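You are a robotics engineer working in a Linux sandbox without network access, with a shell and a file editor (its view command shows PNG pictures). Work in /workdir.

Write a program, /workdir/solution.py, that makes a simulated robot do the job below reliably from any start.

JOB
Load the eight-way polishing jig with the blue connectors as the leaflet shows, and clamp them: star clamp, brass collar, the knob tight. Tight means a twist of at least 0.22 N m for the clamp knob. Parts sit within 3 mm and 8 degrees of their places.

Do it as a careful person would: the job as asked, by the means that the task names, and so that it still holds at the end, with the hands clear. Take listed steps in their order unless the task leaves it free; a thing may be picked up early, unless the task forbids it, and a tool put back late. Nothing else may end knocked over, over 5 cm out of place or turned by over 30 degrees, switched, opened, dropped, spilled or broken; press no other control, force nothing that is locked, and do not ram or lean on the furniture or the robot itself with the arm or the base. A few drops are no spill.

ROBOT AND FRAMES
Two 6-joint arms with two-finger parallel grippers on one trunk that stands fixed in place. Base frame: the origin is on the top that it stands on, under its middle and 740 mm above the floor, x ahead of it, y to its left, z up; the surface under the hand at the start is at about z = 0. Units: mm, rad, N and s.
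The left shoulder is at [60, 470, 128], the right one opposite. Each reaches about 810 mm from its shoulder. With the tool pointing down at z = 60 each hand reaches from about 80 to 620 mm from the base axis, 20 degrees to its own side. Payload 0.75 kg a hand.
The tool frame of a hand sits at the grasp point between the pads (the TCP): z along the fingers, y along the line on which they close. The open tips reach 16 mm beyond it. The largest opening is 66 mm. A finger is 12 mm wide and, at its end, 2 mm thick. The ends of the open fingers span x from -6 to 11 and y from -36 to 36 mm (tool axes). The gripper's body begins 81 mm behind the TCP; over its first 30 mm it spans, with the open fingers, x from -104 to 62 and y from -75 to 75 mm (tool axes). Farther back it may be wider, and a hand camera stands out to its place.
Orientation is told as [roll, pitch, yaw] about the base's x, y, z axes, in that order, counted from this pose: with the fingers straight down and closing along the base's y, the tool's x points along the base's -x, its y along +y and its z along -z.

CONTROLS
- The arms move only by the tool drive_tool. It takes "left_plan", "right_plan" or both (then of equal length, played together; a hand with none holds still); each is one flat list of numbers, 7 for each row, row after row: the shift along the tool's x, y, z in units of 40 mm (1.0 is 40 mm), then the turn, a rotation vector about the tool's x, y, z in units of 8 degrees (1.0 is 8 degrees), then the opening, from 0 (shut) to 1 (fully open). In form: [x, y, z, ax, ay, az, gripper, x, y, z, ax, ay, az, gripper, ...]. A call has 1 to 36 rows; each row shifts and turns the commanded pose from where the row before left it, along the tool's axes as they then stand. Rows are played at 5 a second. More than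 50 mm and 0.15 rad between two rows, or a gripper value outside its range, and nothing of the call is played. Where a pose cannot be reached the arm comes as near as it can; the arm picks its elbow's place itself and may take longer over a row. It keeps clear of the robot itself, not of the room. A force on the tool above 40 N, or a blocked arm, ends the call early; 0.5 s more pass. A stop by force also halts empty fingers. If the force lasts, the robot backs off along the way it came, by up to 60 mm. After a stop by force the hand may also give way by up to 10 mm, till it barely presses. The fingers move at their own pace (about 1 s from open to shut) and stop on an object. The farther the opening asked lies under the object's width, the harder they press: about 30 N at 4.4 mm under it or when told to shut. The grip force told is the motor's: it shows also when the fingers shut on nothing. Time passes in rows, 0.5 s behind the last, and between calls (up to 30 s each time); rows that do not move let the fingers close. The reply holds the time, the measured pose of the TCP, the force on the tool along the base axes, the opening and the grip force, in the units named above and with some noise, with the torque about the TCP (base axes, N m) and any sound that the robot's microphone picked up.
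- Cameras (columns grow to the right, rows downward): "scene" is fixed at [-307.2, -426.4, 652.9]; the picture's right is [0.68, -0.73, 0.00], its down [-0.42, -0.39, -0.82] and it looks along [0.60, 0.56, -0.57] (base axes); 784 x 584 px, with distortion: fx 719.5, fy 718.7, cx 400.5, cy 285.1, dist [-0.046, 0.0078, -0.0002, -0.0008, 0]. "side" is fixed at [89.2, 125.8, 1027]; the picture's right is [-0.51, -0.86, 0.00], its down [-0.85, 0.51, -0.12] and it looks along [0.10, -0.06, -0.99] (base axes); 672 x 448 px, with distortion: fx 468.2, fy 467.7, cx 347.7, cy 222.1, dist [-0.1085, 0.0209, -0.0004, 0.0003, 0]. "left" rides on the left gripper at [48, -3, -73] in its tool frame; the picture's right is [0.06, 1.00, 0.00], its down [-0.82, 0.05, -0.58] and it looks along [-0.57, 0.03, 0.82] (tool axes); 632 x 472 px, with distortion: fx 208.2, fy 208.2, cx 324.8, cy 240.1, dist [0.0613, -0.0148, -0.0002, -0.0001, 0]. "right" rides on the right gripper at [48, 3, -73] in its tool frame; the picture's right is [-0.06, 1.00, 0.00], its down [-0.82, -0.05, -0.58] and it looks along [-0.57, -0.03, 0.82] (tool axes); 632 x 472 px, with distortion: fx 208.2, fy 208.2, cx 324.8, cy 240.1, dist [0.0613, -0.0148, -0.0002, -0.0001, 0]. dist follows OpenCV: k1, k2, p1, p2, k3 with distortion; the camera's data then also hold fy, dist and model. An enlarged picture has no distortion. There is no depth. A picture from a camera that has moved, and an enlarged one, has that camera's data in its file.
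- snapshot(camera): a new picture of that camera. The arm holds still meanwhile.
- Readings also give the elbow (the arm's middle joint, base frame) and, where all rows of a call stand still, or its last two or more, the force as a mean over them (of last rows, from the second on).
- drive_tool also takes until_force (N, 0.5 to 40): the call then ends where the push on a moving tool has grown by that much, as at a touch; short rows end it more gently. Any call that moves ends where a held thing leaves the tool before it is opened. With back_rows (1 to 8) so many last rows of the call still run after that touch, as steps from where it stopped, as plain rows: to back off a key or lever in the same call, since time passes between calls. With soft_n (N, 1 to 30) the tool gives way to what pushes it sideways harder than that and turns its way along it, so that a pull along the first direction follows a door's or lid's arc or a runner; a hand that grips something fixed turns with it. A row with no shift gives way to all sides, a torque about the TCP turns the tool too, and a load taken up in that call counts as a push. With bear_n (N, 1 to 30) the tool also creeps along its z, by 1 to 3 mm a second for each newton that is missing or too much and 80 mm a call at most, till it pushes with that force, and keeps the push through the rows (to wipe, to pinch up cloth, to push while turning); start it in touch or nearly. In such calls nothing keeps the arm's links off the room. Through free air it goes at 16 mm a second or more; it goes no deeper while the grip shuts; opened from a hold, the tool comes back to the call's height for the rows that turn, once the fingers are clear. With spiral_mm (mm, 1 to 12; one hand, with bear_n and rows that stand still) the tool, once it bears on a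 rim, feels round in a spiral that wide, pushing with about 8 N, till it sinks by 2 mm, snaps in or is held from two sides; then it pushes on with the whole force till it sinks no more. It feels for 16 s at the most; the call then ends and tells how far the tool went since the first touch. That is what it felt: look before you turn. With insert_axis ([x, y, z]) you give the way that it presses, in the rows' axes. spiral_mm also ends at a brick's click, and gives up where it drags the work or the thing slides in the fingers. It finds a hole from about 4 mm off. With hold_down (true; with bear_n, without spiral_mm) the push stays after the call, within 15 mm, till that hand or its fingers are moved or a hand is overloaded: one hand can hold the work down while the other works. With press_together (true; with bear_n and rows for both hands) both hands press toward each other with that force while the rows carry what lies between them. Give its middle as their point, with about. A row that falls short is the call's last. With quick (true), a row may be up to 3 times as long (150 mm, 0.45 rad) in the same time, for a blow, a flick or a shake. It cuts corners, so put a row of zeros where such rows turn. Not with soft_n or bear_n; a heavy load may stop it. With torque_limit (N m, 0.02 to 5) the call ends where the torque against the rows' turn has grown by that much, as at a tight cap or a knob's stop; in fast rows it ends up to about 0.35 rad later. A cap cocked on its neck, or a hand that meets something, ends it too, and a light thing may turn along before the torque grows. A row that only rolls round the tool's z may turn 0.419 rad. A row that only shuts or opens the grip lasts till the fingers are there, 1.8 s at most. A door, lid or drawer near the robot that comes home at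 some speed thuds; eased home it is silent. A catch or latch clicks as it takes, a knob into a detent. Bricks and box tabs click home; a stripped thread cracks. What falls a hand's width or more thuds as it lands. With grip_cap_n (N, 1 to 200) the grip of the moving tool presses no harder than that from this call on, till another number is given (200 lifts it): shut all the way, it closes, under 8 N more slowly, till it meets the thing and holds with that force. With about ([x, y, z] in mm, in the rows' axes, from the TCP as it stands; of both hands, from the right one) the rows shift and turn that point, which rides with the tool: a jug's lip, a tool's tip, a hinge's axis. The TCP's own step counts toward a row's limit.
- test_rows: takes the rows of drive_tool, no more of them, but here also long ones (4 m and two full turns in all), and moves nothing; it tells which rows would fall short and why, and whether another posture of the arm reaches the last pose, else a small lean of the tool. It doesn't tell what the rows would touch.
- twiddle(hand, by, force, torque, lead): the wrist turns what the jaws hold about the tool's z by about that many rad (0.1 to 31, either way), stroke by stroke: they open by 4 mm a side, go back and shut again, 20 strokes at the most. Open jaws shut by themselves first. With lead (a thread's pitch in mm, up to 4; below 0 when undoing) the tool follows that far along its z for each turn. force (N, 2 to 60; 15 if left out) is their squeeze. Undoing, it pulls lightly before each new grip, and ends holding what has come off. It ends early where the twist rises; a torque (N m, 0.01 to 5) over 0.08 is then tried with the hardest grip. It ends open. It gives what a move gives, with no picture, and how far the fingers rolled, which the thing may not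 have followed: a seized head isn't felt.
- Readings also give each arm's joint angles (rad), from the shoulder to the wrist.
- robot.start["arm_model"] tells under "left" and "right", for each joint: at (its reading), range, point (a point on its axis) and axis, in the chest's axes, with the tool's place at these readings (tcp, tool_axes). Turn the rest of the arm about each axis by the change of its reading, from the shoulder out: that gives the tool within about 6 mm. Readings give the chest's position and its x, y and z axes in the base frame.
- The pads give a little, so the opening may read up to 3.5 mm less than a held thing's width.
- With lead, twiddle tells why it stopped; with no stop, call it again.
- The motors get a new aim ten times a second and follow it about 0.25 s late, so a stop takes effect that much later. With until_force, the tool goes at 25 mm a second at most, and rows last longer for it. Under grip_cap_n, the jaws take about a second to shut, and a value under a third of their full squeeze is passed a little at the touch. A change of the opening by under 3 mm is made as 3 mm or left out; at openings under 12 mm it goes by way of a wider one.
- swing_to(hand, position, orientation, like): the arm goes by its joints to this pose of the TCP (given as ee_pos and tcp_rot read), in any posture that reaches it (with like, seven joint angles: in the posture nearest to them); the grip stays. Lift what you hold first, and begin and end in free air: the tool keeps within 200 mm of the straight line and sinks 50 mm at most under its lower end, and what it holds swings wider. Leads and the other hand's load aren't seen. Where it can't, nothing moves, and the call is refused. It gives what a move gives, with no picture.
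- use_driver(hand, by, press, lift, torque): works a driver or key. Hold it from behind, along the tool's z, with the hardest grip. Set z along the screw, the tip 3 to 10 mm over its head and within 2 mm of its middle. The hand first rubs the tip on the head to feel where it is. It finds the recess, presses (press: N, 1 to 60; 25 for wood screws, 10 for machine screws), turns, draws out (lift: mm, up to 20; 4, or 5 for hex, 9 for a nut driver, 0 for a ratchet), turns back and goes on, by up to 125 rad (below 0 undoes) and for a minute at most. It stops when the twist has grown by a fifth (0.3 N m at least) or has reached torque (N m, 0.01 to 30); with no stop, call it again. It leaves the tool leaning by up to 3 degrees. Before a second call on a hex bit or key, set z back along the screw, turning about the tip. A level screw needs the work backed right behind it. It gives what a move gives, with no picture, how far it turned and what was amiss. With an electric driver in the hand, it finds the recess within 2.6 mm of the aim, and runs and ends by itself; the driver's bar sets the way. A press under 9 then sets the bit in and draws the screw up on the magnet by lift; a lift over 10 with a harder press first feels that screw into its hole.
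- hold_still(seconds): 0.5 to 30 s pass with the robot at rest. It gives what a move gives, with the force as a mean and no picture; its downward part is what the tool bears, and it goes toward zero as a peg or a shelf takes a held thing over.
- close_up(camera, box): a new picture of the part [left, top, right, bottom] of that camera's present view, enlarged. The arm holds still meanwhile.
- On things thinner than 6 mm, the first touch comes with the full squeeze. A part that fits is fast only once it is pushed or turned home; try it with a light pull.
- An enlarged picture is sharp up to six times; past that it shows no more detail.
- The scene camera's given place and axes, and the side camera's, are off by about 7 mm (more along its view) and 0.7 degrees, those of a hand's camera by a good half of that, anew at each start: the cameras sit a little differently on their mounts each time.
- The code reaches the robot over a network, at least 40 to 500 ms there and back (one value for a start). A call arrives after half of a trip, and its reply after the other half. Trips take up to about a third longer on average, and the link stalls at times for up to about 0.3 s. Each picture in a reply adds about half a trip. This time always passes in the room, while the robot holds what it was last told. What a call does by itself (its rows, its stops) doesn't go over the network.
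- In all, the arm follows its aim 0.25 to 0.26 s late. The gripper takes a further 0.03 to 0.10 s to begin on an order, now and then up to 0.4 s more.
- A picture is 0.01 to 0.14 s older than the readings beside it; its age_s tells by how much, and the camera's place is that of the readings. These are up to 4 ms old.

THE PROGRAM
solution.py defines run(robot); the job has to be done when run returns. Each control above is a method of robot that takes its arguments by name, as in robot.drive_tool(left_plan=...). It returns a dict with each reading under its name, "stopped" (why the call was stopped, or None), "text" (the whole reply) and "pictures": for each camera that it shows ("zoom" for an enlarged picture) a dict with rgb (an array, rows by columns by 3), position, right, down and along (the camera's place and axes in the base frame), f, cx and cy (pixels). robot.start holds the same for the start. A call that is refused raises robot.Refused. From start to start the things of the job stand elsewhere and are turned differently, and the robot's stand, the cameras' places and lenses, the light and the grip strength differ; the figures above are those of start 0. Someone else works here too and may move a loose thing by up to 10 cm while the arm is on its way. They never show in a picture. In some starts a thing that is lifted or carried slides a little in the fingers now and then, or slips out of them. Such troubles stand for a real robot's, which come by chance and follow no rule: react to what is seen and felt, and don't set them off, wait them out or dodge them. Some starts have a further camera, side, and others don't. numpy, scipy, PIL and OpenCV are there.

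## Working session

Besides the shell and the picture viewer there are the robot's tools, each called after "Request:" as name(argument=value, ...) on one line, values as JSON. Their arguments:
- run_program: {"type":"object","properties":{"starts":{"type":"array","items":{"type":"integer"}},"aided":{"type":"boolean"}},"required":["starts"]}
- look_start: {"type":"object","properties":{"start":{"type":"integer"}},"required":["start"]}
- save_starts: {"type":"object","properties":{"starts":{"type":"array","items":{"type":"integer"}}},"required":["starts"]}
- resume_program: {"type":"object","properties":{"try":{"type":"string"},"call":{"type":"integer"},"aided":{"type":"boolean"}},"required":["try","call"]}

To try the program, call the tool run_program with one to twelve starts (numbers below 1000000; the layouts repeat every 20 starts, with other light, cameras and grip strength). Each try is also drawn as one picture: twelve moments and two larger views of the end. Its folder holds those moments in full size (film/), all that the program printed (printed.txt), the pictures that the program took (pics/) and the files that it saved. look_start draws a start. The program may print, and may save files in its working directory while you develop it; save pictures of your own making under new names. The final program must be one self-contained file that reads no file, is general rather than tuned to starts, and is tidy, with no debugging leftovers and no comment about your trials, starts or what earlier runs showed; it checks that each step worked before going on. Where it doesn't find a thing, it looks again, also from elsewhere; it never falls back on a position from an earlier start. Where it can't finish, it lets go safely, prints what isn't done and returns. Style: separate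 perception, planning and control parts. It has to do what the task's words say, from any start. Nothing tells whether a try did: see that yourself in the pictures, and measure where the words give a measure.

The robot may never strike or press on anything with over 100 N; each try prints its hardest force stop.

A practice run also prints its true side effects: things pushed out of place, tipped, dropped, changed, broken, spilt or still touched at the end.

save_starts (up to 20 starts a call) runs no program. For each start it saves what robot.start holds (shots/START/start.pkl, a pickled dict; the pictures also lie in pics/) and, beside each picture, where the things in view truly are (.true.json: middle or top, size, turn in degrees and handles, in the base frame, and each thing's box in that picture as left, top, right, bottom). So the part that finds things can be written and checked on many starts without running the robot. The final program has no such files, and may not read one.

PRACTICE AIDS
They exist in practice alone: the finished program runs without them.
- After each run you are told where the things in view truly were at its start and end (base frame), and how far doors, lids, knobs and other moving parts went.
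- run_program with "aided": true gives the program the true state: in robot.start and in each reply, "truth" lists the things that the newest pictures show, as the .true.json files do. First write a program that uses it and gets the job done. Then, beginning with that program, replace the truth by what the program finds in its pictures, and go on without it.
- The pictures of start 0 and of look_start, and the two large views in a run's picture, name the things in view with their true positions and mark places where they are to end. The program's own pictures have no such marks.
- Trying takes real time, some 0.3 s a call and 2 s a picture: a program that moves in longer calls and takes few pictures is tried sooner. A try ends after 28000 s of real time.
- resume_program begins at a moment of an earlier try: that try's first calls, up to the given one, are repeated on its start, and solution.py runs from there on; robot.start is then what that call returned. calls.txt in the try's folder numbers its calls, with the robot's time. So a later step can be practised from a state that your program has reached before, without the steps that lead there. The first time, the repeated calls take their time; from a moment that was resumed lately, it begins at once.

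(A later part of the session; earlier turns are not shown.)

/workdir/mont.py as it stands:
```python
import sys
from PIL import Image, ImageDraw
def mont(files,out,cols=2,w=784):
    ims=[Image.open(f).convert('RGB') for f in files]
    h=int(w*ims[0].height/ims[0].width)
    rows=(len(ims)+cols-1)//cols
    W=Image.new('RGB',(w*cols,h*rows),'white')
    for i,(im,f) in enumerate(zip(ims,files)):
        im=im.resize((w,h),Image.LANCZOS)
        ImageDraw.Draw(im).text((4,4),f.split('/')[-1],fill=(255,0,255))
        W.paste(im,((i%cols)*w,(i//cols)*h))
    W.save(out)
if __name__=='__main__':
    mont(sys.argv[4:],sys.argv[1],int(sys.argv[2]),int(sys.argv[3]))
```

View /workdir/pics/leaflet.png

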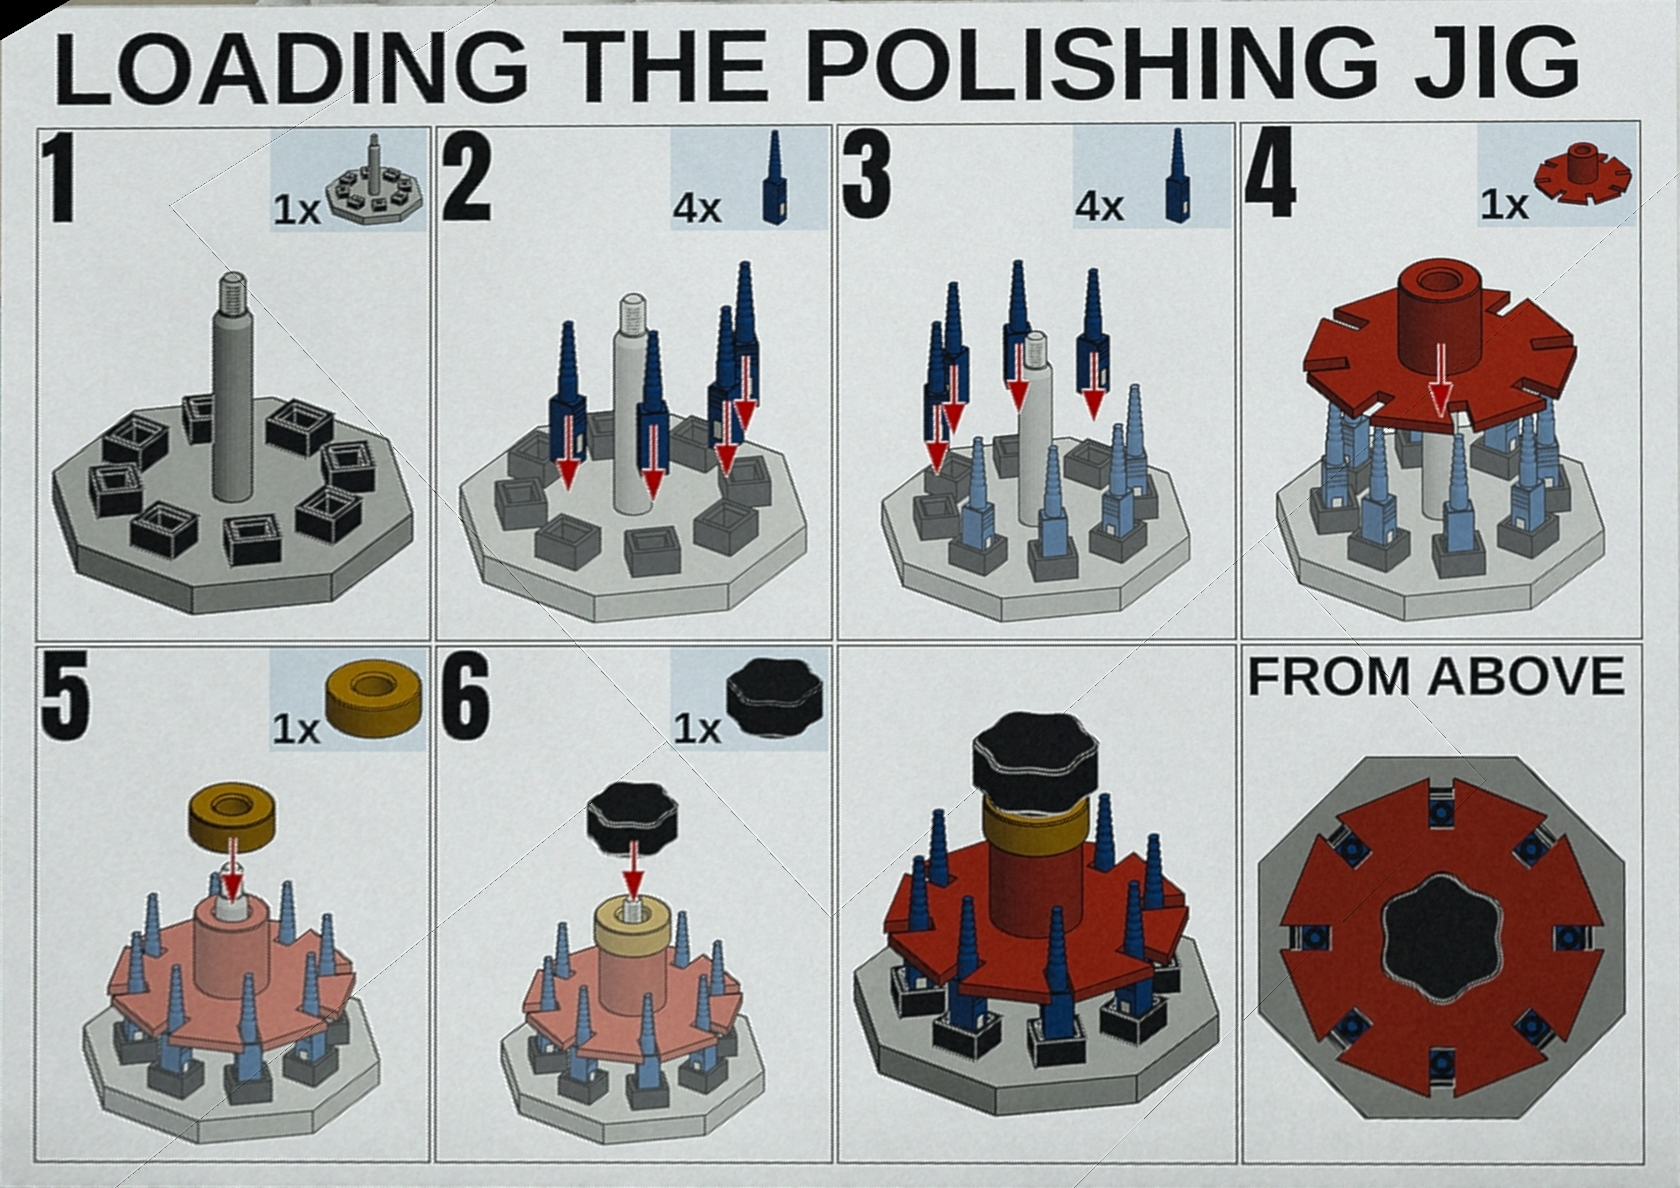

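```bash
mkdir -p /workdir/src; cd /workdir
cat > src/10_geometry.py <<'EOF'
import numpy as np
import cv2
from scipy.spatial import ConvexHull
from scipy.spatial.transform import Rotation
from scipy.optimize import least_squares

# ======================================================================================
# Geometry: poses are 4 x 4 matrices, lengths mm, angles rad
# ======================================================================================

DEG = np.pi / 180
DOWN = np.diag([-1.0, 1.0, -1.0])


def pose(position=(0, 0, 0), rotation=None):
    T = np.eye(4)
    T[:3, 3] = position
    if rotation is not None:
        T[:3, :3] = rotation
    return T


def turn(vector):
    return cv2.Rodrigues(np.asarray(vector, float))[0]


def turn_of(rotation):
    return Rotation.from_matrix(rotation).as_rotvec()


def about_z(angle):
    return turn([0, 0, angle])


def flat_pose(x, y, z=0.0, yaw=0.0):
    return pose([x, y, z], about_z(yaw))


def nudge(six):
    return pose(six[:3], turn(six[3:]))


def six_of(T):
    return np.r_[T[:3, 3], turn_of(T[:3, :3])]


def inverse(T):
    return pose(-T[:3, :3].T @ T[:3, 3], T[:3, :3].T)


def apply(T, points):
    return np.asarray(points, float) @ T[:3, :3].T + T[:3, 3]


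def yaw_of(T):
    return np.arctan2(T[1, 0], T[0, 0])


def wrap(angle, period=2 * np.pi):
    return (angle + period / 2) % period - period / 2


def norm(vector):
    return float(np.linalg.norm(vector))


class Solid:
    """A convex body. `tone` names the picture channel in which it stands out from its background."""

    def __init__(self, corners, tone=None, weight=1.0):
        self.tone, self.weight = tone, weight
        corners = np.asarray(corners, float)
        hull = ConvexHull(corners)
        self.corners = corners[hull.vertices]
        self.middle = self.corners.mean(0)
        self.radius = np.linalg.norm(self.corners - self.middle, axis=1).max()
        planes = hull.equations
        self.planes = planes[np.unique(np.round(planes, 4) + 0.0, axis=0, return_index=True)[1]]
        ends, sides = [], []
        for face, others in enumerate(hull.neighbors):
            for k, other in enumerate(others):
                if other > face and planes[face, :3] @ planes[other, :3] < 1 - 1e-7:
                    ends.append(corners[np.delete(hull.simplices[face], k)])
                    sides.append(planes[[face, other]])
        self.ends, self.sides = np.array(ends), np.array(sides)

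    def outline(self, eye):
        facing = self.sides @ np.r_[eye, 1.0] > 0
        return self.ends[facing[:, 0] != facing[:, 1]]

    def hides(self, eye, points, margin=0.0):
        """For each point, whether the body, grown by the margin, lies between it and the eye."""
        rays = points - eye
        length = np.linalg.norm(rays, axis=1)
        offset = self.middle - eye
        near = offset @ offset - (rays @ offset / length) ** 2 < (self.radius + 2 * abs(margin) + 1) ** 2
        hidden = np.zeros(len(points), bool)
        if near.any():
            height = self.planes @ np.r_[eye, 1.0] - margin
            rate = rays[near] @ self.planes[:, :3].T
            rate[np.abs(rate) < 1e-9] = 1e-9
            crossing = -height / rate
            enter = np.where(rate < 0, crossing, 0).max(1)
            leave = np.where(rate > 0, crossing, 1).min(1)
            hidden[near] = enter < np.minimum(leave, 1 - 0.3 / length[near])
        return hidden


def rectangle(width, depth):
    return np.array([[1, 1], [-1, 1], [-1, -1], [1, -1]]) * [width / 2, depth / 2]


def polygon(radius, count=24, start=0.0):
    angles = start + np.arange(count) * 2 * np.pi / count
    return radius * np.c_[np.cos(angles), np.sin(angles)]


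def stack(*layers):
    """The corners of a body given by (cross-section, height) layers."""
    return np.vstack([np.c_[section, np.full(len(section), z)] for section, z in layers])


def box(width, depth, bottom, top, bevel=0.0):
    full, inset = rectangle(width, depth), rectangle(width - 2 * bevel, depth - 2 * bevel)
    if not bevel:
        return stack((full, bottom), (full, top))
    return stack((inset, bottom), (full, bottom + bevel), (full, top - bevel), (inset, top))


def drum(radius, bottom, top, bevel=0.0, count=24):
    full, inset = polygon(radius, count), polygon(radius - bevel, count)
    if not bevel:
        return stack((full, bottom), (full, top))
    return stack((inset, bottom), (full, bottom + bevel), (full, top - bevel), (inset, top))
EOF
cat > dev.py <<'EOF'
import json,cv2,numpy as np,glob,os,pickle
def load_src(*names):
    g={}
    for f in sorted(glob.glob('/workdir/src/*.py')):
        if not names or any(os.path.basename(f).startswith(n) for n in names):
            exec(compile(open(f).read(),f,'exec'),g)
    return g
def loadpic(path):
    path=path.replace('.png','')
    j=json.load(open(path+'.json'))
    p={k:(np.array(v) if isinstance(v,list) else v) for k,v in j.items()}
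    p['rgb']=cv2.imread(path+'.png')[:,:,::-1].copy()
    return p
EOF
cat > src/30_view.py <<'EOF'


# ======================================================================================
# Perception: pictures, and fitting the outline of a model to them
# ======================================================================================

class View:
    """One picture with its lens. `told` is the camera's pose as the robot gives it."""

    def __init__(self, picture):
        self.rgb = np.asarray(picture["rgb"], np.float32)
        self.height, self.width = self.rgb.shape[:2]
        self.focal = np.array([picture["f"], picture.get("fy") or picture["f"]], float)
        self.centre = np.array([picture["cx"], picture["cy"]], float) + PIXEL_SHIFT
        dist = picture.get("dist")
        self.dist = np.zeros(5) if dist is None else np.asarray(dist, float)
        axes = np.column_stack([picture["right"], picture["down"], picture["along"]])
        self.told = pose(picture["position"], Rotation.from_matrix(axes).as_matrix())
        self.channels = {}

    def project(self, points):
        """Pixels of points given in the camera's axes."""
        depth = np.maximum(points[:, 2], 1e-3)
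        x, y = np.clip(points[:, 0] / depth, -9, 9), np.clip(points[:, 1] / depth, -9, 9)
        k1, k2, p1, p2, k3 = self.dist
        r2 = np.minimum(x * x + y * y, 4.0)
        gain = 1 + r2 * (k1 + r2 * (k2 + r2 * k3))
        u = x * gain + 2 * p1 * x * y + p2 * (r2 + 2 * x * x)
        v = y * gain + p1 * (r2 + 2 * y * y) + 2 * p2 * x * y
        return np.c_[u, v] * self.focal + self.centre

    def rays(self, pixels):
        """Directions, in the camera's axes and of depth 1, through these pixels."""
        pixels = np.asarray(pixels, float).reshape(-1, 2)
        rays = np.c_[(pixels - self.centre) / self.focal, np.ones(len(pixels))]
        for _ in range(8):
            rays[:, :2] += (pixels - self.project(rays)) / self.focal
        return rays

    def inside(self, pixels, border=2.0):
        return ((pixels[:, 0] > border) & (pixels[:, 0] < self.width - 1 - border)
                & (pixels[:, 1] > border) & (pixels[:, 1] < self.height - 1 - border))

    def channel(self, tone):
        """A picture in which things of this tone are bright."""
        if tone not in self.channels:
            r, g, b = cv2.split(cv2.GaussianBlur(self.rgb, (0, 0), 0.6))
            grey = (r + g + b) / 3
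            self.channels[tone] = {
                "light": lambda: grey,
                "dark": lambda: -grey,
                "blue": lambda: 160 * (b - r) / (grey + 50),
                "red": lambda: 160 * (r - g) / (grey + 50),
                "brass": lambda: 160 * (r - b) / (grey + 50),
            }[tone]()
        return self.channels[tone]


PIXEL_SHIFT = 0.0


def sample(image, pixels):
    pixels = np.asarray(pixels, np.float32)
    rows = pixels.reshape(len(pixels), -1, 2)
    values = cv2.remap(image, rows[..., 0], rows[..., 1], cv2.INTER_LINEAR, borderMode=cv2.BORDER_REPLICATE)
    return values.reshape(pixels.shape[:-1] + image.shape[2:])
EOF
cat > measure.py <<'EOF'
# parametric bundle adjustment on silhouette edges
import dev,numpy as np,cv2,sys
globals().update(dev.load_src('10','30'))
P0=dict(plate=140,pb=0.8,ph=12,bw=32,bd=12,bh=7,br=58.5,bb=0.6,sr=36,sw=16,sd=14,sh=28,oh=20,scr=59,scrr=4.5,
        rl=180,rw=30,rh=10,rb=0.6,rscr=80,cw=9,cd=7,ch=35,rsh=17,rsw=16,rsd=14,post=6,posth=86,thr=4,b0=3,b1=1.4,os=0.0)
def parts(p):
    S=[]
    J=flat_pose(305,0)
    S.append((apply(J,box(p['plate'],p['plate'],0,p['ph'],p['pb'])),'dark'))
    for k in range(4):
        S.append((apply(J@flat_pose(0,0,0,k*90*DEG)@flat_pose(p['br'],0),box(p['bd'],p['bw'],p['ph']-.5,p['ph']+p['bh'],p['bb'])),'light'))
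        S.append((apply(J@flat_pose(0,0,0,k*90*DEG)@flat_pose(p['scr'],p['scr']),drum(p['scrr'],p['ph'],p['ph']+.5,0,12)),'light'))
    o=polygon(52/np.cos(22.5*DEG),8,22.5*DEG)
    S.append((apply(J,stack((o,p['oh']-.3),(o,p['oh']))),'light'))
    S.append((apply(J,stack((o*.999,12),(o*.999,p['oh']-.3))),None))
    for k in range(8):
        S.append((apply(J@flat_pose(0,0,0,k*45*DEG)@flat_pose(p['sr'],0),box(p['sd'],p['sw'],p['oh'],p['sh'])),'dark'))
    S.append((apply(J,drum(p['post'],20,p['posth'])),None))
    S.append((apply(J,drum(p['thr'],p['posth'],100)),None))
    for s in (1,-1):
        R=flat_pose(240,215*s)
        S.append((apply(R,box(p['rw'],p['rl'],0,p['rh'],p['rb'])),'light'))
        for e in (1,-1): S.append((apply(R@flat_pose(0,e*p['rscr']),drum(p['scrr'],p['rh'],p['rh']+.5,0,12)),'dark'))
        for i in range(5):
            C=R@flat_pose(0,32*(i-2))
            blue=None if (s,i) in ((1,2),(-1,3)) else 'blue'
            S.append((apply(C,box(p['rsd'],p['rsw'],p['rh'],p['rsh'])),None))
            S.append((apply(C,box(p['cd'],p['cw'],10,p['ch'])),blue))
            S.append((apply(C,stack((polygon(p['b0'],12),p['ch']),(polygon(p['b1'],12),62))),blue))
    return S
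def samples(view,Tc,S,parts=parts):
    # returns (solid idx,i,j,t) for contour samples
    eye=Tc[:3,3];Ti=inverse(Tc);out=[]
    sol=[Solid(v,t) for v,t in S]
    for n,(s,(v,t)) in enumerate(zip(sol,S)):
        if t is None: continue
        for a,b in s.outline(eye):
            i=np.argmin(np.linalg.norm(v-a,axis=1));j=np.argmin(np.linalg.norm(v-b,axis=1))
            cam=apply(Ti,[a,b])
            if cam[:,2].min()<10: continue
            uv=view.project(cam);L=np.linalg.norm(uv[0]-uv[1]);m=int(min(L/5,60)+.7)
            for k in range(m): out.append((n,i,j,(k+.5)/m))
    o=np.array(out);off=np.cumsum([0]+[len(v) for v,t in S]);n=o[:,0].astype(int)
    I=off[n]+o[:,1].astype(int);Jx=off[n]+o[:,2].astype(int);t=o[:,3:4]
    V=np.vstack([v for v,_ in S]);X=V[I]*(1-t)+V[Jx]*t
    ok=view.inside(view.project(apply(Ti,X)),6)
    for k,s in enumerate(sol): ok&=~(s.hides(eye,X,-0.05)&(n!=k))
    uv=view.project(apply(Ti,X));d=V[Jx]-V[I];tg=view.project(apply(Ti,X+0.01*d))-uv;tg/=np.linalg.norm(tg,axis=1,keepdims=True)+1e-12
    nr=np.c_[-tg[:,1],tg[:,0]];mid=view.project(apply(Ti,np.array([sol[k].middle for k in n])))
    nr*=np.sign(((uv-mid)*nr).sum(1))[:,None]
    return n[ok],I[ok],Jx[ok],t[ok],uv[ok],nr[ok]
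def search(view,S,n,uv,nr,rng):
    s=np.arange(-rng,rng+.01,.5);q=np.zeros_like(uv);w=np.zeros(len(uv));tg=np.c_[-nr[:,1],nr[:,0]]
    tones=np.array([S[k][1] for k in n])
    for tone in set(tones):
        m=tones==tone;img=view.channel(tone)
        pr=sum(sample(img,uv[m,None]+s[None,:,None]*nr[m,None]+a*tg[m,None]) for a in (-1.5,0,1.5))/3
        g=-(pr[:,4:]-pr[:,:-4])/2;ss=s[2:-2]
        k=np.clip(np.argmax(g*np.exp(-ss**2/rng**2),1),1,len(ss)-2);r=np.arange(len(k))
        for _ in range(3): k=np.clip(k+np.sign(g[r,k+1]-g[r,k]).clip(0).astype(int)-np.sign(g[r,k-1]-g[r,k]).clip(0).astype(int),1,len(ss)-2)
        a,b,c=g[r,k-1],g[r,k],g[r,k+1];dl=np.clip(.5*(a-c)/np.minimum(a-2*b+c,-1e-6),-1,1)
        q[m]=uv[m]+(ss[k]+dl*.5)[:,None]*nr[m];w[m]=np.clip((b-4)/10,0,1)
    return q,w
def coarse(view,Tc,S,R):
    n,I,Jx,t,uv,nr=samples(view,Tc,S);tones=np.array([S[k][1] for k in n])
    sg=max(1.5,R/25);best=None;st=max(1,R/25)
    G={}
    for tone in set(tones):
        im=cv2.GaussianBlur(view.channel(tone),(0,0),sg);G[tone]=np.dstack([cv2.Sobel(im,cv2.CV_32F,1,0),cv2.Sobel(im,cv2.CV_32F,0,1)])/8*sg
    gs=np.arange(-R,R+.1,st);D=np.stack(np.meshgrid(gs,gs),-1).reshape(-1,2);sc=np.zeros(len(D))
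    for tone in G:
        m=np.where(tones==tone)[0][::2]
        if len(m)==0: continue
        g=sample(G[tone],uv[m,None]+D[None]);sc+=np.clip(-(g*nr[m,None]).sum(-1),-3,10).sum(0)
    d=D[np.argmax(sc)]/view.focal
    return Tc@pose(rotation=turn([d[1],-d[0],0]))
def adjust(views,T,p,free,rng,parts=parts,fixed=()):
    S=parts(p);D=[]
    for v,Tc in zip(views,T):
        n,I,Jx,t,uv,nr=samples(v,Tc,S);q,w=search(v,S,n,uv,nr,rng);D.append((I,Jx,t,nr,q,w))
    def res(x):
        pp=dict(p);pp.update({k:p[k]+d for k,d in zip(free,x)});V=np.vstack([v for v,_ in parts(pp)]) if free else V0
        out=[x[:len(free)]*0.3]
        for k,(v,Tc,(I,Jx,t,nr,q,w)) in enumerate(zip(views,T,D)):
            e=x[len(free)+6*k:len(free)+6*k+6]
            X=V[I]*(1-t)+V[Jx]*t
            out.append(w*((v.project(apply(inverse(Tc@nudge(e*[1,1,1,.01,.01,.01])),X))-q)*nr).sum(1));out.append(e*(0.3 if k not in fixed else 100))
        return np.concatenate(out)
    V0=np.vstack([v for v,_ in S])
    r=least_squares(res,np.zeros(len(free)+6*len(views)),loss='cauchy',f_scale=max(.4,rng/6),max_nfev=12)
    x=r.x;p=dict(p);p.update({k:p[k]+d for k,d in zip(free,x)})
    T=[Tc@nudge(x[len(free)+6*k:len(free)+6*k+6]*[1,1,1,.01,.01,.01]) for k,Tc in enumerate(T)]
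    return T,p,np.median(np.abs(r.fun[r.fun!=0]))
def draw(v,Tc,S,name,k=2):
    n,I,Jx,t,uv,nr=samples(v,Tc,S);im=cv2.resize(v.rgb[:,:,::-1].astype(np.uint8),None,fx=k,fy=k,interpolation=cv2.INTER_CUBIC)
    for a in uv: cv2.circle(im,tuple(np.round((a+.5)*k-.5).astype(int)),1,(255,0,255),-1)
    cv2.imwrite(name,im)
if __name__=='__main__':
    A='runs/004_start0/pics/'
    names=[A+x for x in('001_zoom','007_zoom','010_zoom','014_zoom','022_zoom','041_zoom')]
    views=[View(dev.loadpic(x)) for x in names];p=dict(P0);T=[]
    for v in views:
        Tc=coarse(v,v.told,parts(p),70)
        for rng in (20,14,10,8): (Tc,),_,m=adjust([v],[Tc],p,[],rng)
        T.append(Tc);print(np.round(six_of(inverse(v.told)@Tc)/[1,1,1,DEG,DEG,DEG],2),m)
    for i,(v,Tc) in enumerate(zip(views,T)): draw(v,Tc,parts(p),f'pics/o{i}.png',1)
    import pickle;pickle.dump((names,T),open('T.pkl','wb'))
EOF
time python3 measure.py; python3 mont.py pics/m1.png 2 632 pics/o[0-5].png
```

```text
[ 1.44  0.46  1.22 -0.57  0.01 -0.11] 1.1700721465178423
[ 2.4  -2.82  0.28  0.61 -3.17  1.7 ] 0.6481869669874591
[-0.29 -1.76  0.28  1.02 -2.53  2.19] 0.7209978720225982
[-0.84 -4.69  2.41  0.1  -2.17  2.  ] 0.8054466828923604
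[ 3.64  1.4  -1.36  2.62 -4.29  1.58] 0.9135200208376322
[ -3.67 -29.12  -1.97  -2.27   0.26  -0.16] 0.780425346349911
real	0m6.672s
user	0m6.229s
sys	0m0.385s
```

View /workdir/pics/m1.png

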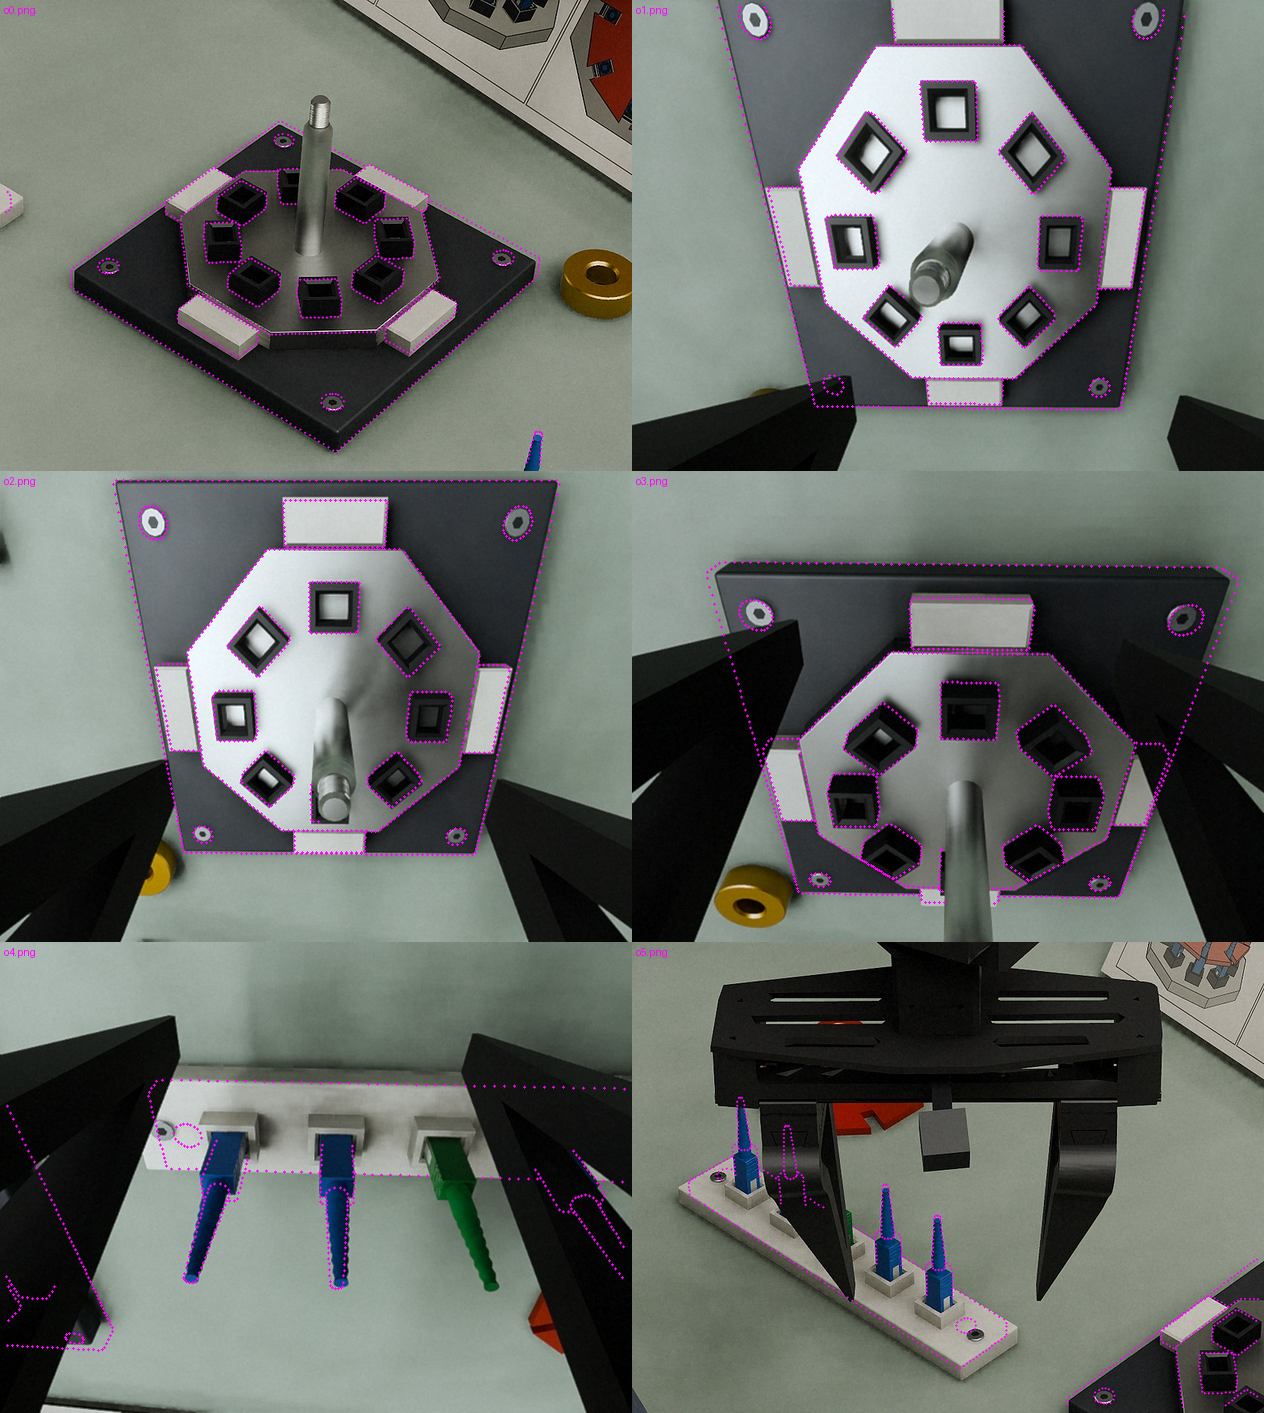

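```bash
cd /workdir; cat > m2.py <<'EOF'
from measure import *
A='runs/004_start0/pics/';B='runs/002_start4/pics/'
names=[A+x for x in('001_zoom','007_zoom','010_zoom','014_zoom','015_zoom','022_zoom','023_zoom','029_zoom','041_zoom','000_scene','006_left')]+[B+x for x in ('005_zoom','006_zoom','007_zoom')]+['runs/003_start0/pics/026_left']
views=[View(dev.loadpic(x)) for x in names];p=dict(P0);p.update(plate=136,rl=192,rw=34,rscr=86,scr=57,scrr=4)
T=[]
for nm,v in zip(names,views):
    T0=v.told
    if nm.startswith(B): T0=flat_pose(50,-100)@T0
    if nm.endswith(('015_zoom','023_zoom')): Tc=T[-1]
    else:
        if v.focal[0]<1300 and 'scene' not in nm: T0=T0@nudge(np.r_[0,-2,0,np.array([1,-3,2])*DEG])
        Tc=coarse(v,T0,parts(p),70 if 'zoom' in nm else 20)
    for rng in ((20,14,10,8) if 'zoom' in nm else (6,4,3)): (Tc,),_,m=adjust([v],[Tc],p,[],rng)
    T.append(Tc)
free=[k for k in p if k not in('os','post','posth','thr','rsh','rsw','rsd')]
for rng in (10,8,6,5,4,4):
    T,p,m=adjust(views,T,p,free,rng)
    print(rng,round(m,3),{k:round(float(p[k]),2) for k in free})
for i,(v,Tc) in enumerate(zip(views,T)):
    draw(v,Tc,parts(p),f'pics/o{i}.png',1);print(names[i][-8:],np.round(six_of(inverse(v.told)@Tc)/[1,1,1,DEG,DEG,DEG],2))
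pickle.dump((names,T,p),open('T.pkl','wb'))
EOF
sed -i 's/^import dev,numpy as np,cv2,sys/import dev,numpy as np,cv2,sys,pickle/' measure.py; time python3 m2.py | tail -18; python3 mont.py pics/m1.png 2 632 pics/o4.png pics/o6.png pics/o7.png pics/o12.png
```

```text
5 0.217 {'plate': 140.12, 'pb': 1.22, 'ph': 12.88, 'bw': 32.23, 'bd': 11.94, 'bh': 8.92, 'br': 59.29, 'bb': 1.27, 'sr': 36.17, 'sw': 15.69, 'sd': 14.06, 'sh': 31.39, 'oh': 22.36, 'scr': 59.25, 'scrr': 3.81, 'rl': 188.28, 'rw': 34.21, 'rh': 11.26, 'rb': 0.75, 'rscr': 85.52, 'cw': 8.87, 'cd': 7.03, 'ch': 33.04, 'b0': 3.35, 'b1': 1.23}
4 0.207 {'plate': 140.16, 'pb': 1.27, 'ph': 12.88, 'bw': 32.22, 'bd': 11.92, 'bh': 7.72, 'br': 59.31, 'bb': 0.03, 'sr': 36.17, 'sw': 15.69, 'sd': 14.06, 'sh': 31.4, 'oh': 22.36, 'scr': 59.24, 'scrr': 3.82, 'rl': 188.28, 'rw': 34.2, 'rh': 11.3, 'rb': 0.72, 'rscr': 85.5, 'cw': 8.83, 'cd': 7.07, 'ch': 33.06, 'b0': 3.33, 'b1': 1.24}
4 0.206 {'plate': 140.16, 'pb': 1.28, 'ph': 12.89, 'bw': 32.25, 'bd': 11.97, 'bh': 8.91, 'br': 59.29, 'bb': 1.3, 'sr': 36.17, 'sw': 15.69, 'sd': 14.06, 'sh': 31.41, 'oh': 22.37, 'scr': 59.24, 'scrr': 3.82, 'rl': 188.25, 'rw': 34.19, 'rh': 11.29, 'rb': 0.71, 'rscr': 85.47, 'cw': 8.82, 'cd': 7.06, 'ch': 33.07, 'b0': 3.33, 'b1': 1.24}
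001_zoom [-6.49 -4.73 -8.11 -0.74  0.4  -0.27]
007_zoom [-0.42  0.64 -1.33  1.22 -2.47  2.22]
010_zoom [-0.23 -0.15 -1.16  1.15 -2.55  2.16]
014_zoom [-0.59 -0.55 -0.81  1.21 -2.28  1.93]
015_zoom [-0.68 -0.71 -0.98  1.17 -2.26  1.94]
022_zoom [-1.18 -1.2   0.62  0.65 -1.9   1.41]
023_zoom [ 0.12 -3.92  1.88 -0.45 -2.57  1.58]
029_zoom [ 1.48 -0.18  6.98  1.41 -0.9   3.1 ]
041_zoom [-4.81 -2.62 -3.75 -0.64  0.32 -0.29]
00_scene [-10.15  -4.46  -6.19  -0.78   0.64  -0.41]
006_left [ 0.49 -0.78 -1.78  0.72 -2.67  2.12]
005_zoom [ 8.593e+01  5.442e+01 -5.510e+01 -6.000e-01 -5.300e-01  2.000e-02]
006_zoom [ 94.56  57.39 -42.83  -0.48  -0.98   0.3 ]
007_zoom [ 87.38  26.44 -63.59  -1.96  -0.56   0.54]
026_left [ 0.16 -0.09  0.19  1.18 -2.61  1.62]
real	1m31.585s
user	1m41.840s
sys	0m0.864s
```

View /workdir/pics/m1.png

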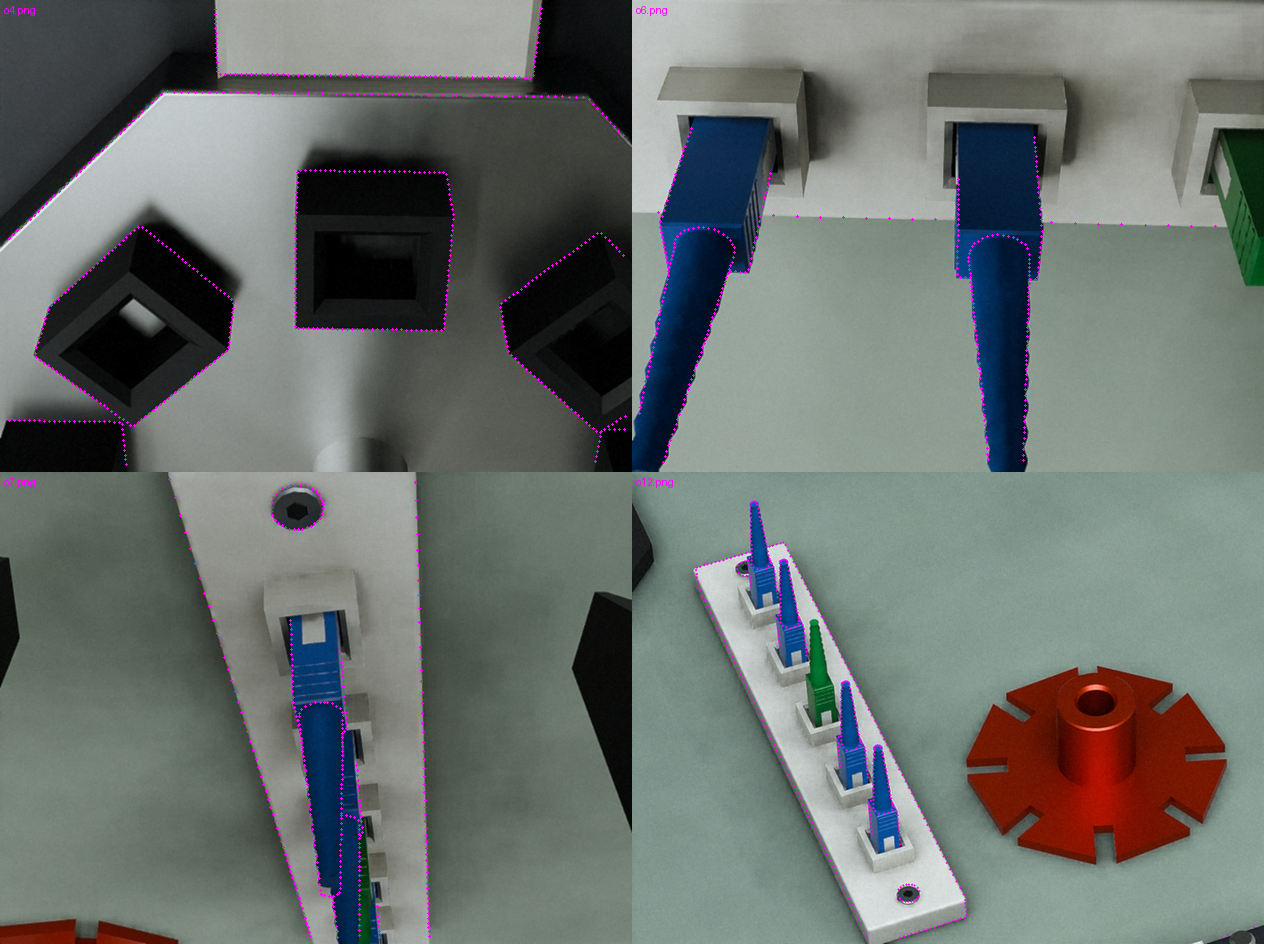

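```bash
cd /workdir
cat > src/50_kin.py <<'EOF'


class Kinematics:
    """One arm's joints (the six that turn) and the pose of its tool in the base frame."""

    def __init__(self, model, chest):
        self.used = [i for i, axis in enumerate(model["axis"]) if norm(axis) > 0.5]
        self.at = np.array(model["at"])[self.used]
        self.limits = np.array(model["range"])[self.used]
        self.points = apply(chest, np.array(model["point"])[self.used])
        axes = np.array(model["axis"])[self.used] @ chest[:3, :3].T
        self.axes = axes / np.linalg.norm(axes, axis=1, keepdims=True)
        tool = Rotation.from_matrix(np.array(model["tool_axes"]).T).as_matrix()
        self.tool = chest @ pose(model["tcp"], tool)

    def chain(self, q):
        """The tool's pose, and each joint's point and axis."""
        T, points, axes = np.eye(4), [], []
        for point, axis, angle in zip(self.points, self.axes, q - self.at):
            points.append(apply(T, point))
            axes.append(T[:3, :3] @ axis)
            R = turn(axis * angle)
            T = T @ pose(point - R @ point, R)
        return T @ self.tool, np.array(points), np.array(axes)

    def forward(self, q):
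        return self.chain(q)[0]

    def jacobian(self, q):
        T, points, axes = self.chain(q)
        return np.c_[np.cross(axes, T[:3, 3] - points), axes].T

    def solve(self, target, q):
        q = np.array(q, float)
        weights = np.array([1, 1, 1, 200, 200, 200.0])
        for _ in range(60):
            T = self.forward(q)
            miss = np.r_[target[:3, 3] - T[:3, 3], turn_of(target[:3, :3] @ T[:3, :3].T)] * weights
            if norm(miss) < 1e-3:
                return q
            J = self.jacobian(q) * weights[:, None]
            step = np.linalg.solve(J.T @ J + np.eye(6), J.T @ miss)
            q += step * min(1, 0.3 / np.abs(step).max())
        return None
EOF
cat > explib2.py <<'EOF'
import pickle
LOG=[]
def tool_pose(r,h): return pose(r[h+'_ee_pos'],Rotation.from_euler('xyz',r[h+'_tcp_rot']).as_matrix()@DOWN)
class A:
    def __init__(s,robot,h):
        s.robot=robot;s.h=h;r=s.r=robot.start
        s.k=Kinematics(r['arm_model'][h],pose([0,0,128.]))
        s.c=s.q();s.g=1
    def q(s): return np.array(s.r[s.h+'_joint angles'])[s.k.used]
    def send(s,Ts,tag='',**kw):
        T=s.k.forward(s.c);rows=[]
        for T1 in Ts:
            d=six_of(inverse(T)@T1);rows+=list(d[:3]/40)+list(d[3:]/(8*DEG))+[s.g];T=T1
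            s.c=s.k.solve(T1,s.c)
        s.r=s.robot.drive_tool(**{s.h+'_plan':[float(x) for x in rows]},**kw)
        s.log(tag)
    def log(s,tag,pic=None):
        LOG.append(dict(tag=tag,h=s.h,c=s.c.copy(),r={k:v for k,v in s.r.items() if k not in('pictures','truth')},pic=pic))
    def go(s,T1,tag='go',still=2):
        T=s.k.forward(s.c);rv=turn_of(T[:3,:3].T@T1[:3,:3]);d=T1[:3,3]-T[:3,3]
        n=int(max(1,np.ceil(norm(d)/30),np.ceil(norm(rv)/.13)))
        Ts=[pose(T[:3,3]+d*i/n,T[:3,:3]@turn(rv*i/n)) for i in range(1,n+1)]+[T1]*still
        for i in range(0,len(Ts),36): s.send(Ts[i:i+36],tag)
    def snap(s,tag='snap',box=None):
        p=s.robot.snapshot(camera=s.h)['pictures'][s.h] if box is None else s.robot.close_up(camera=s.h,box=box)['pictures']['zoom']
        s.log(tag,p);return p
def down(x,y,z,yaw=0,pitch=0,roll=0): return pose([x,y,z],Rotation.from_euler('xyz',np.array([roll,pitch,yaw])*DEG).as_matrix()@DOWN)
def save(robot): pickle.dump((robot.start['arm_model'],LOG),open('log.pkl','wb'))
EOF
cat src/10* src/30* src/50* explib2.py > solution.py; cat >> solution.py <<'EOF'
def run(robot):
    L=A(robot,'left');R=A(robot,'right')
    R.go(down(300,-400,260))
    L.go(down(290,20,130))
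    c0=L.c.copy()
    for j in range(6):
        for sgn,n in ((1,8),(-1,16),(1,8)):
            for i in range(n):
                c=L.c.copy();c[j]+=sgn*(0.004 if j<3 else 0.006)
                L.send([L.k.forward(c)],f'j{j}')
                if i%2==1: L.snap()
    save(robot)
EOF
```

```text
(no output)
```

Request:
run_program(starts=[0])

```text
start 0: the program ran to its end; ended at 168 s after 290 calls; force stops 0; side effects: none; picture: runs/005_start0/film.png
truly, at the start (base frame, mm): unpolished connector middle [240.0, 279.0, 36.0], turned -90.0 degrees; unpolished connector middle [240.0, 247.0, 36.0], turned -90.0 degrees; unpolished connector middle [240.0, 183.0, 36.0], turned -90.0 degrees; unpolished connector middle [240.0, 151.0, 36.0], turned -90.0 degrees; unpolished connector middle [240.0, -151.0, 36.0], turned -90.0 degrees; unpolished connector middle [240.0, -215.0, 36.0], turned -90.0 degrees; unpolished connector middle [240.0, -247.0, 36.0], turned -90.0 degrees; unpolished connector middle [240.0, -279.0, 36.0], turned -90.0 degrees; star clamp middle [344.0, 327.0, 17.0], turned 115.0 degrees; brass collar middle [387.0, -94.0, 6.0], turned -49.0 degrees; clamp knob middle [314.0, -292.0, 10.0], turned 58.0 degrees; unpolished connector middle [240.0, -183.0, 36.0], turned -90.0 degrees; unpolished connector middle [240.0, 215.0, 36.0], turned -90.0 degrees; eight-way polishing jig middle [305.0, 0.0, 56.0], turned -90.0 degrees; leaflet middle [574.0, 79.0, 133.0], turned -100.0 degrees; scrap tray middle [310.0, -460.0, 18.0], turned -90.0 degrees
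truly, at the end (base frame, mm): unpolished connector middle [240.0, 279.0, 36.0], turned -90.0 degrees; unpolished connector middle [240.0, 247.0, 36.0], turned -90.0 degrees; unpolished connector middle [240.0, 183.0, 36.0], turned -90.0 degrees; unpolished connector middle [240.0, 151.0, 36.0], turned -90.0 degrees; unpolished connector middle [240.0, -151.0, 36.0], turned -90.0 degrees; unpolished connector middle [240.0, -215.0, 36.0], turned -90.0 degrees; unpolished connector middle [240.0, -247.0, 36.0], turned -90.0 degrees; unpolished connector middle [240.0, -279.0, 36.0], turned -90.0 degrees; star clamp middle [344.0, 327.0, 17.0], turned 115.0 degrees; brass collar middle [387.0, -94.0, 6.0], turned -49.0 degrees; clamp knob middle [314.0, -292.0, 10.0], turned 58.0 degrees; eight-way polishing jig middle [305.0, 0.0, 56.0], turned -90.0 degrees; unpolished connector middle [240.0, 215.0, 36.0], turned -90.0 degrees; unpolished connector middle [240.0, -183.0, 36.0], turned -90.0 degrees; scrap tray middle [310.0, -460.0, 18.0], turned -90.0 degrees; brass thumb nut middle [305.0, -600.0, 53.0], turned -90.0 degrees
```

```bash
cd /workdir; ls runs/005_start0 ; cat > m3.py <<'EOF'
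import measure
from measure import *
names,T,p=pickle.load(open('T.pkl','rb'))
keep=[i for i,n in enumerate(names) if not n.endswith(('000_scene','006_left','026_left'))]
names=[names[i] for i in keep];T=[T[i] for i in keep]
views=[View(dev.loadpic(x)) for x in names]
def slab(w,d,z0,z1,b): return stack((rectangle(w,d),z0),(rectangle(w,d),z1-b),(rectangle(w-2*b,d-2*b),z1))
def parts(p):
    S=measure.parts(p);J=flat_pose(305,0)
    S[0]=(apply(J,slab(p['plate'],p['plate'],p['pz'],p['ph'],p['pb'])),'dark')
    for k in range(4): S[1+2*k]=(apply(J@flat_pose(0,0,0,k*90*DEG)@flat_pose(p['br'],0),slab(p['bd'],p['bw'],p['ph']+p['bz'],p['ph']+p['bh'],p['bb'])),'light')
    o=polygon(p['oc']/np.cos(22.5*DEG),8,22.5*DEG)
    S[9]=(apply(J,stack((o,p['oh']-.3),(o,p['oh']))),'light');S[10]=(apply(J,stack((o*.995,12),(o*.995,p['oh']-.3))),None)
    for s,i in ((1,21),(-1,39)): S[i]=(apply(flat_pose(240,215*s),slab(p['rw'],p['rl'],p['rz'],p['rh'],p['rb'])),'light')
    return S
p.update(ph=12,rh=10,pz=0,rz=0,bz=0,oc=52,bb=.6,bh=8,oh=21.5,sh=30.5,ch=32,sr=36)
T=[flat_pose(0,0,-1)@t for t in T]
free=[k for k in p if k not in('os','post','posth','thr','rsh','rsw','rsd','ph','rh','bb')]
for rng in (6,5,4,4):
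    T,p,m=adjust(views,T,p,free,rng,parts)
print(rng,round(m,3),{k:round(float(p[k]),2) for k in free})
pickle.dump((names,T,p),open('T2.pkl','wb'))
EOF
python3 m3.py
cat > an1.py <<'EOF'
import dev,pickle,numpy as np
globals().update(dev.load_src('10','30','50'))
np.set_printoptions(linewidth=200,suppress=True,precision=2)
am,LOG=pickle.load(open('runs/005_start0/log.pkl','rb'))
k=Kinematics(am['left'],pose([0,0,128.]))
rows=[l for l in LOG if l['tag'][0]=='j']
Q=np.array([np.array(l['r']['left_joint angles'])[k.used] for l in rows]);C=np.array([l['c'] for l in rows])
E=np.array([k.forward(q)[:3,3]-l['r']['left_ee_pos'] for q,l in zip(Q,rows)]);print('fk err',E.mean(0),E.std(0))
tau=np.array([k.jacobian(q).T@np.r_[np.array(l['r']['left_force'])/1000,l['r']['left_wrist_torque']] for q,l in zip(Q,rows)])
for j in range(6):
    s=slice(32*j,32*j+32)
    print('j',j,'c',((C[s,j]-C[0,j])*1000).round().astype(int));print('    q',((Q[s,j]-C[0,j])*1000).round().astype(int))
    a=np.polyfit(C[s,j]-Q[s,j],tau[s,j],1);print('   K',a,'resid',np.std(np.polyval(a,C[s,j]-Q[s,j])-tau[s,j]))
print(((C-Q)*1000).round().astype(int)[15::16])
EOF
python3 an1.py
```

```text
calls.txt
film
film.png
log.pkl
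pics
printed.txt
solution.py
4 0.181 {'plate': 139.67, 'pb': 1.27, 'bw': 32.15, 'bd': 11.93, 'bh': 8.19, 'br': 59.1, 'sr': 36.06, 'sw': 15.64, 'sd': 14.02, 'sh': 30.46, 'oh': 21.44, 'scr': 59.07, 'scrr': 3.84, 'rl': 188.8, 'rw': 34.58, 'rb': 0.45, 'rscr': 85.68, 'cw': 8.89, 'cd': 7.14, 'ch': 32.43, 'b0': 3.37, 'b1': 1.21, 'pz': 0.27, 'rz': -0.09, 'bz': -0.56, 'oc': 51.82}
fk err [-0.01 -0.04  0.03] [0.22 0.21 0.31]
j 0 c [  0   4   8  12  16  20  24  28  24  20  16  12   8   4   0  -4  -8 -12 -16 -20 -24 -28 -32 -36 -32 -28 -24 -20 -16 -12  -8  -4]
    q [ -4   3   6  10  12  19  22  24  24  22  17  17  10   6   3  -2  -8 -11 -13 -15 -22 -25 -25 -36 -36 -29 -27 -25 -22 -13 -11  -9]
   K [-5.01 -0.02] resid 0.23406761090010902
j 1 c [  4   8  12  16  20  24  28  32  28  24  20  16  12   8   4   0  -4  -8 -12 -16 -20 -24 -28 -32 -28 -24 -20 -16 -12  -8  -4   0]
    q [ 5  5  8 12 20 22 26 29 29 29 29 29 29 29 29 29 27 20 20 19 12 12  1  0 -4 -4 -4 -4 -4 -4 -4 -2]
   K [-64.8   -0.83] resid 1.0744665743585273
j 2 c [  4   8  12  16  20  24  28  32  28  24  20  16  12   8   4   0  -4  -8 -12 -16 -20 -24 -28 -32 -28 -24 -20 -16 -12  -8  -4   0]
    q [ -3   1   2   8   8   9  11  20  20  20  13  11   9   2  -5  -5 -13 -20 -20 -20 -26 -33 -38 -47 -45 -33 -31 -29 -24 -13  -8  -5]
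   K [-230.57    2.85] resid 2.710323644609548
j 3 c [  6  12  18  24  30  36  42  48  42  36  30  24  18  12   6   0  -6 -12 -18 -24 -30 -36 -42 -48 -42 -36 -30 -24 -18 -12  -6   0]
    q [ -8   1   2  11  20  20  29  37  34  34  29  16  11   8   2  -3  -8 -20 -22 -25 -31 -45 -45 -57 -57 -46 -46 -36 -27 -27 -18  -8]
   K [-24.26   0.19] resid 0.09739230251149095
j 4 c [  6  12  18  24  30  36  42  48  42  36  30  24  18  12   6   0  -6 -12 -18 -24 -30 -36 -42 -48 -42 -36 -30 -24 -18 -12  -6   0]
    q [  6   8  15  29  31  33  43  48  52  50  36  36  33  26  17  13   8  -2  -9  -9 -21 -21 -30 -44 -46 -39 -25 -25 -13 -13   1   1]
   K [-137.1    -0.38] resid 1.0629599664134253
j 5 c [  6  12  18  24  30  36  42  48  42  36  30  24  18  12   6   0  -6 -12 -18 -24 -30 -36 -42 -48 -42 -36 -30 -24 -18 -12  -6   0]
    q [  6   6  17  18  24  34  36  41  41  41  36  27  24  17  17   3   1  -3 -13 -17 -20 -31 -39 -39 -39 -39 -32 -27 -22 -18 -15  -3]
   K [-4.43 -0.01] resid 0.019724009783691994
[[ -2   2  -1   8   0  -1]
 [  5  -5  10   6 -10  -1]
 [  2 -29  12   8 -12  -4]
 [  0   2   8   8  -3  -3]
 [  0  -5   5   6 -10  -3]
 [  0  -7   5  10  -1  -3]
 [  0  -7   3   3   0  -3]
 [  0  -7   6   8  -6  -1]
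 [  0  -8  10   8 -13  -1]
 [  0  -8   8   8  -1  -1]
 [  0  -8   8   8  -3  -3]
 [  0 -10   6   4  -6   3]]
```

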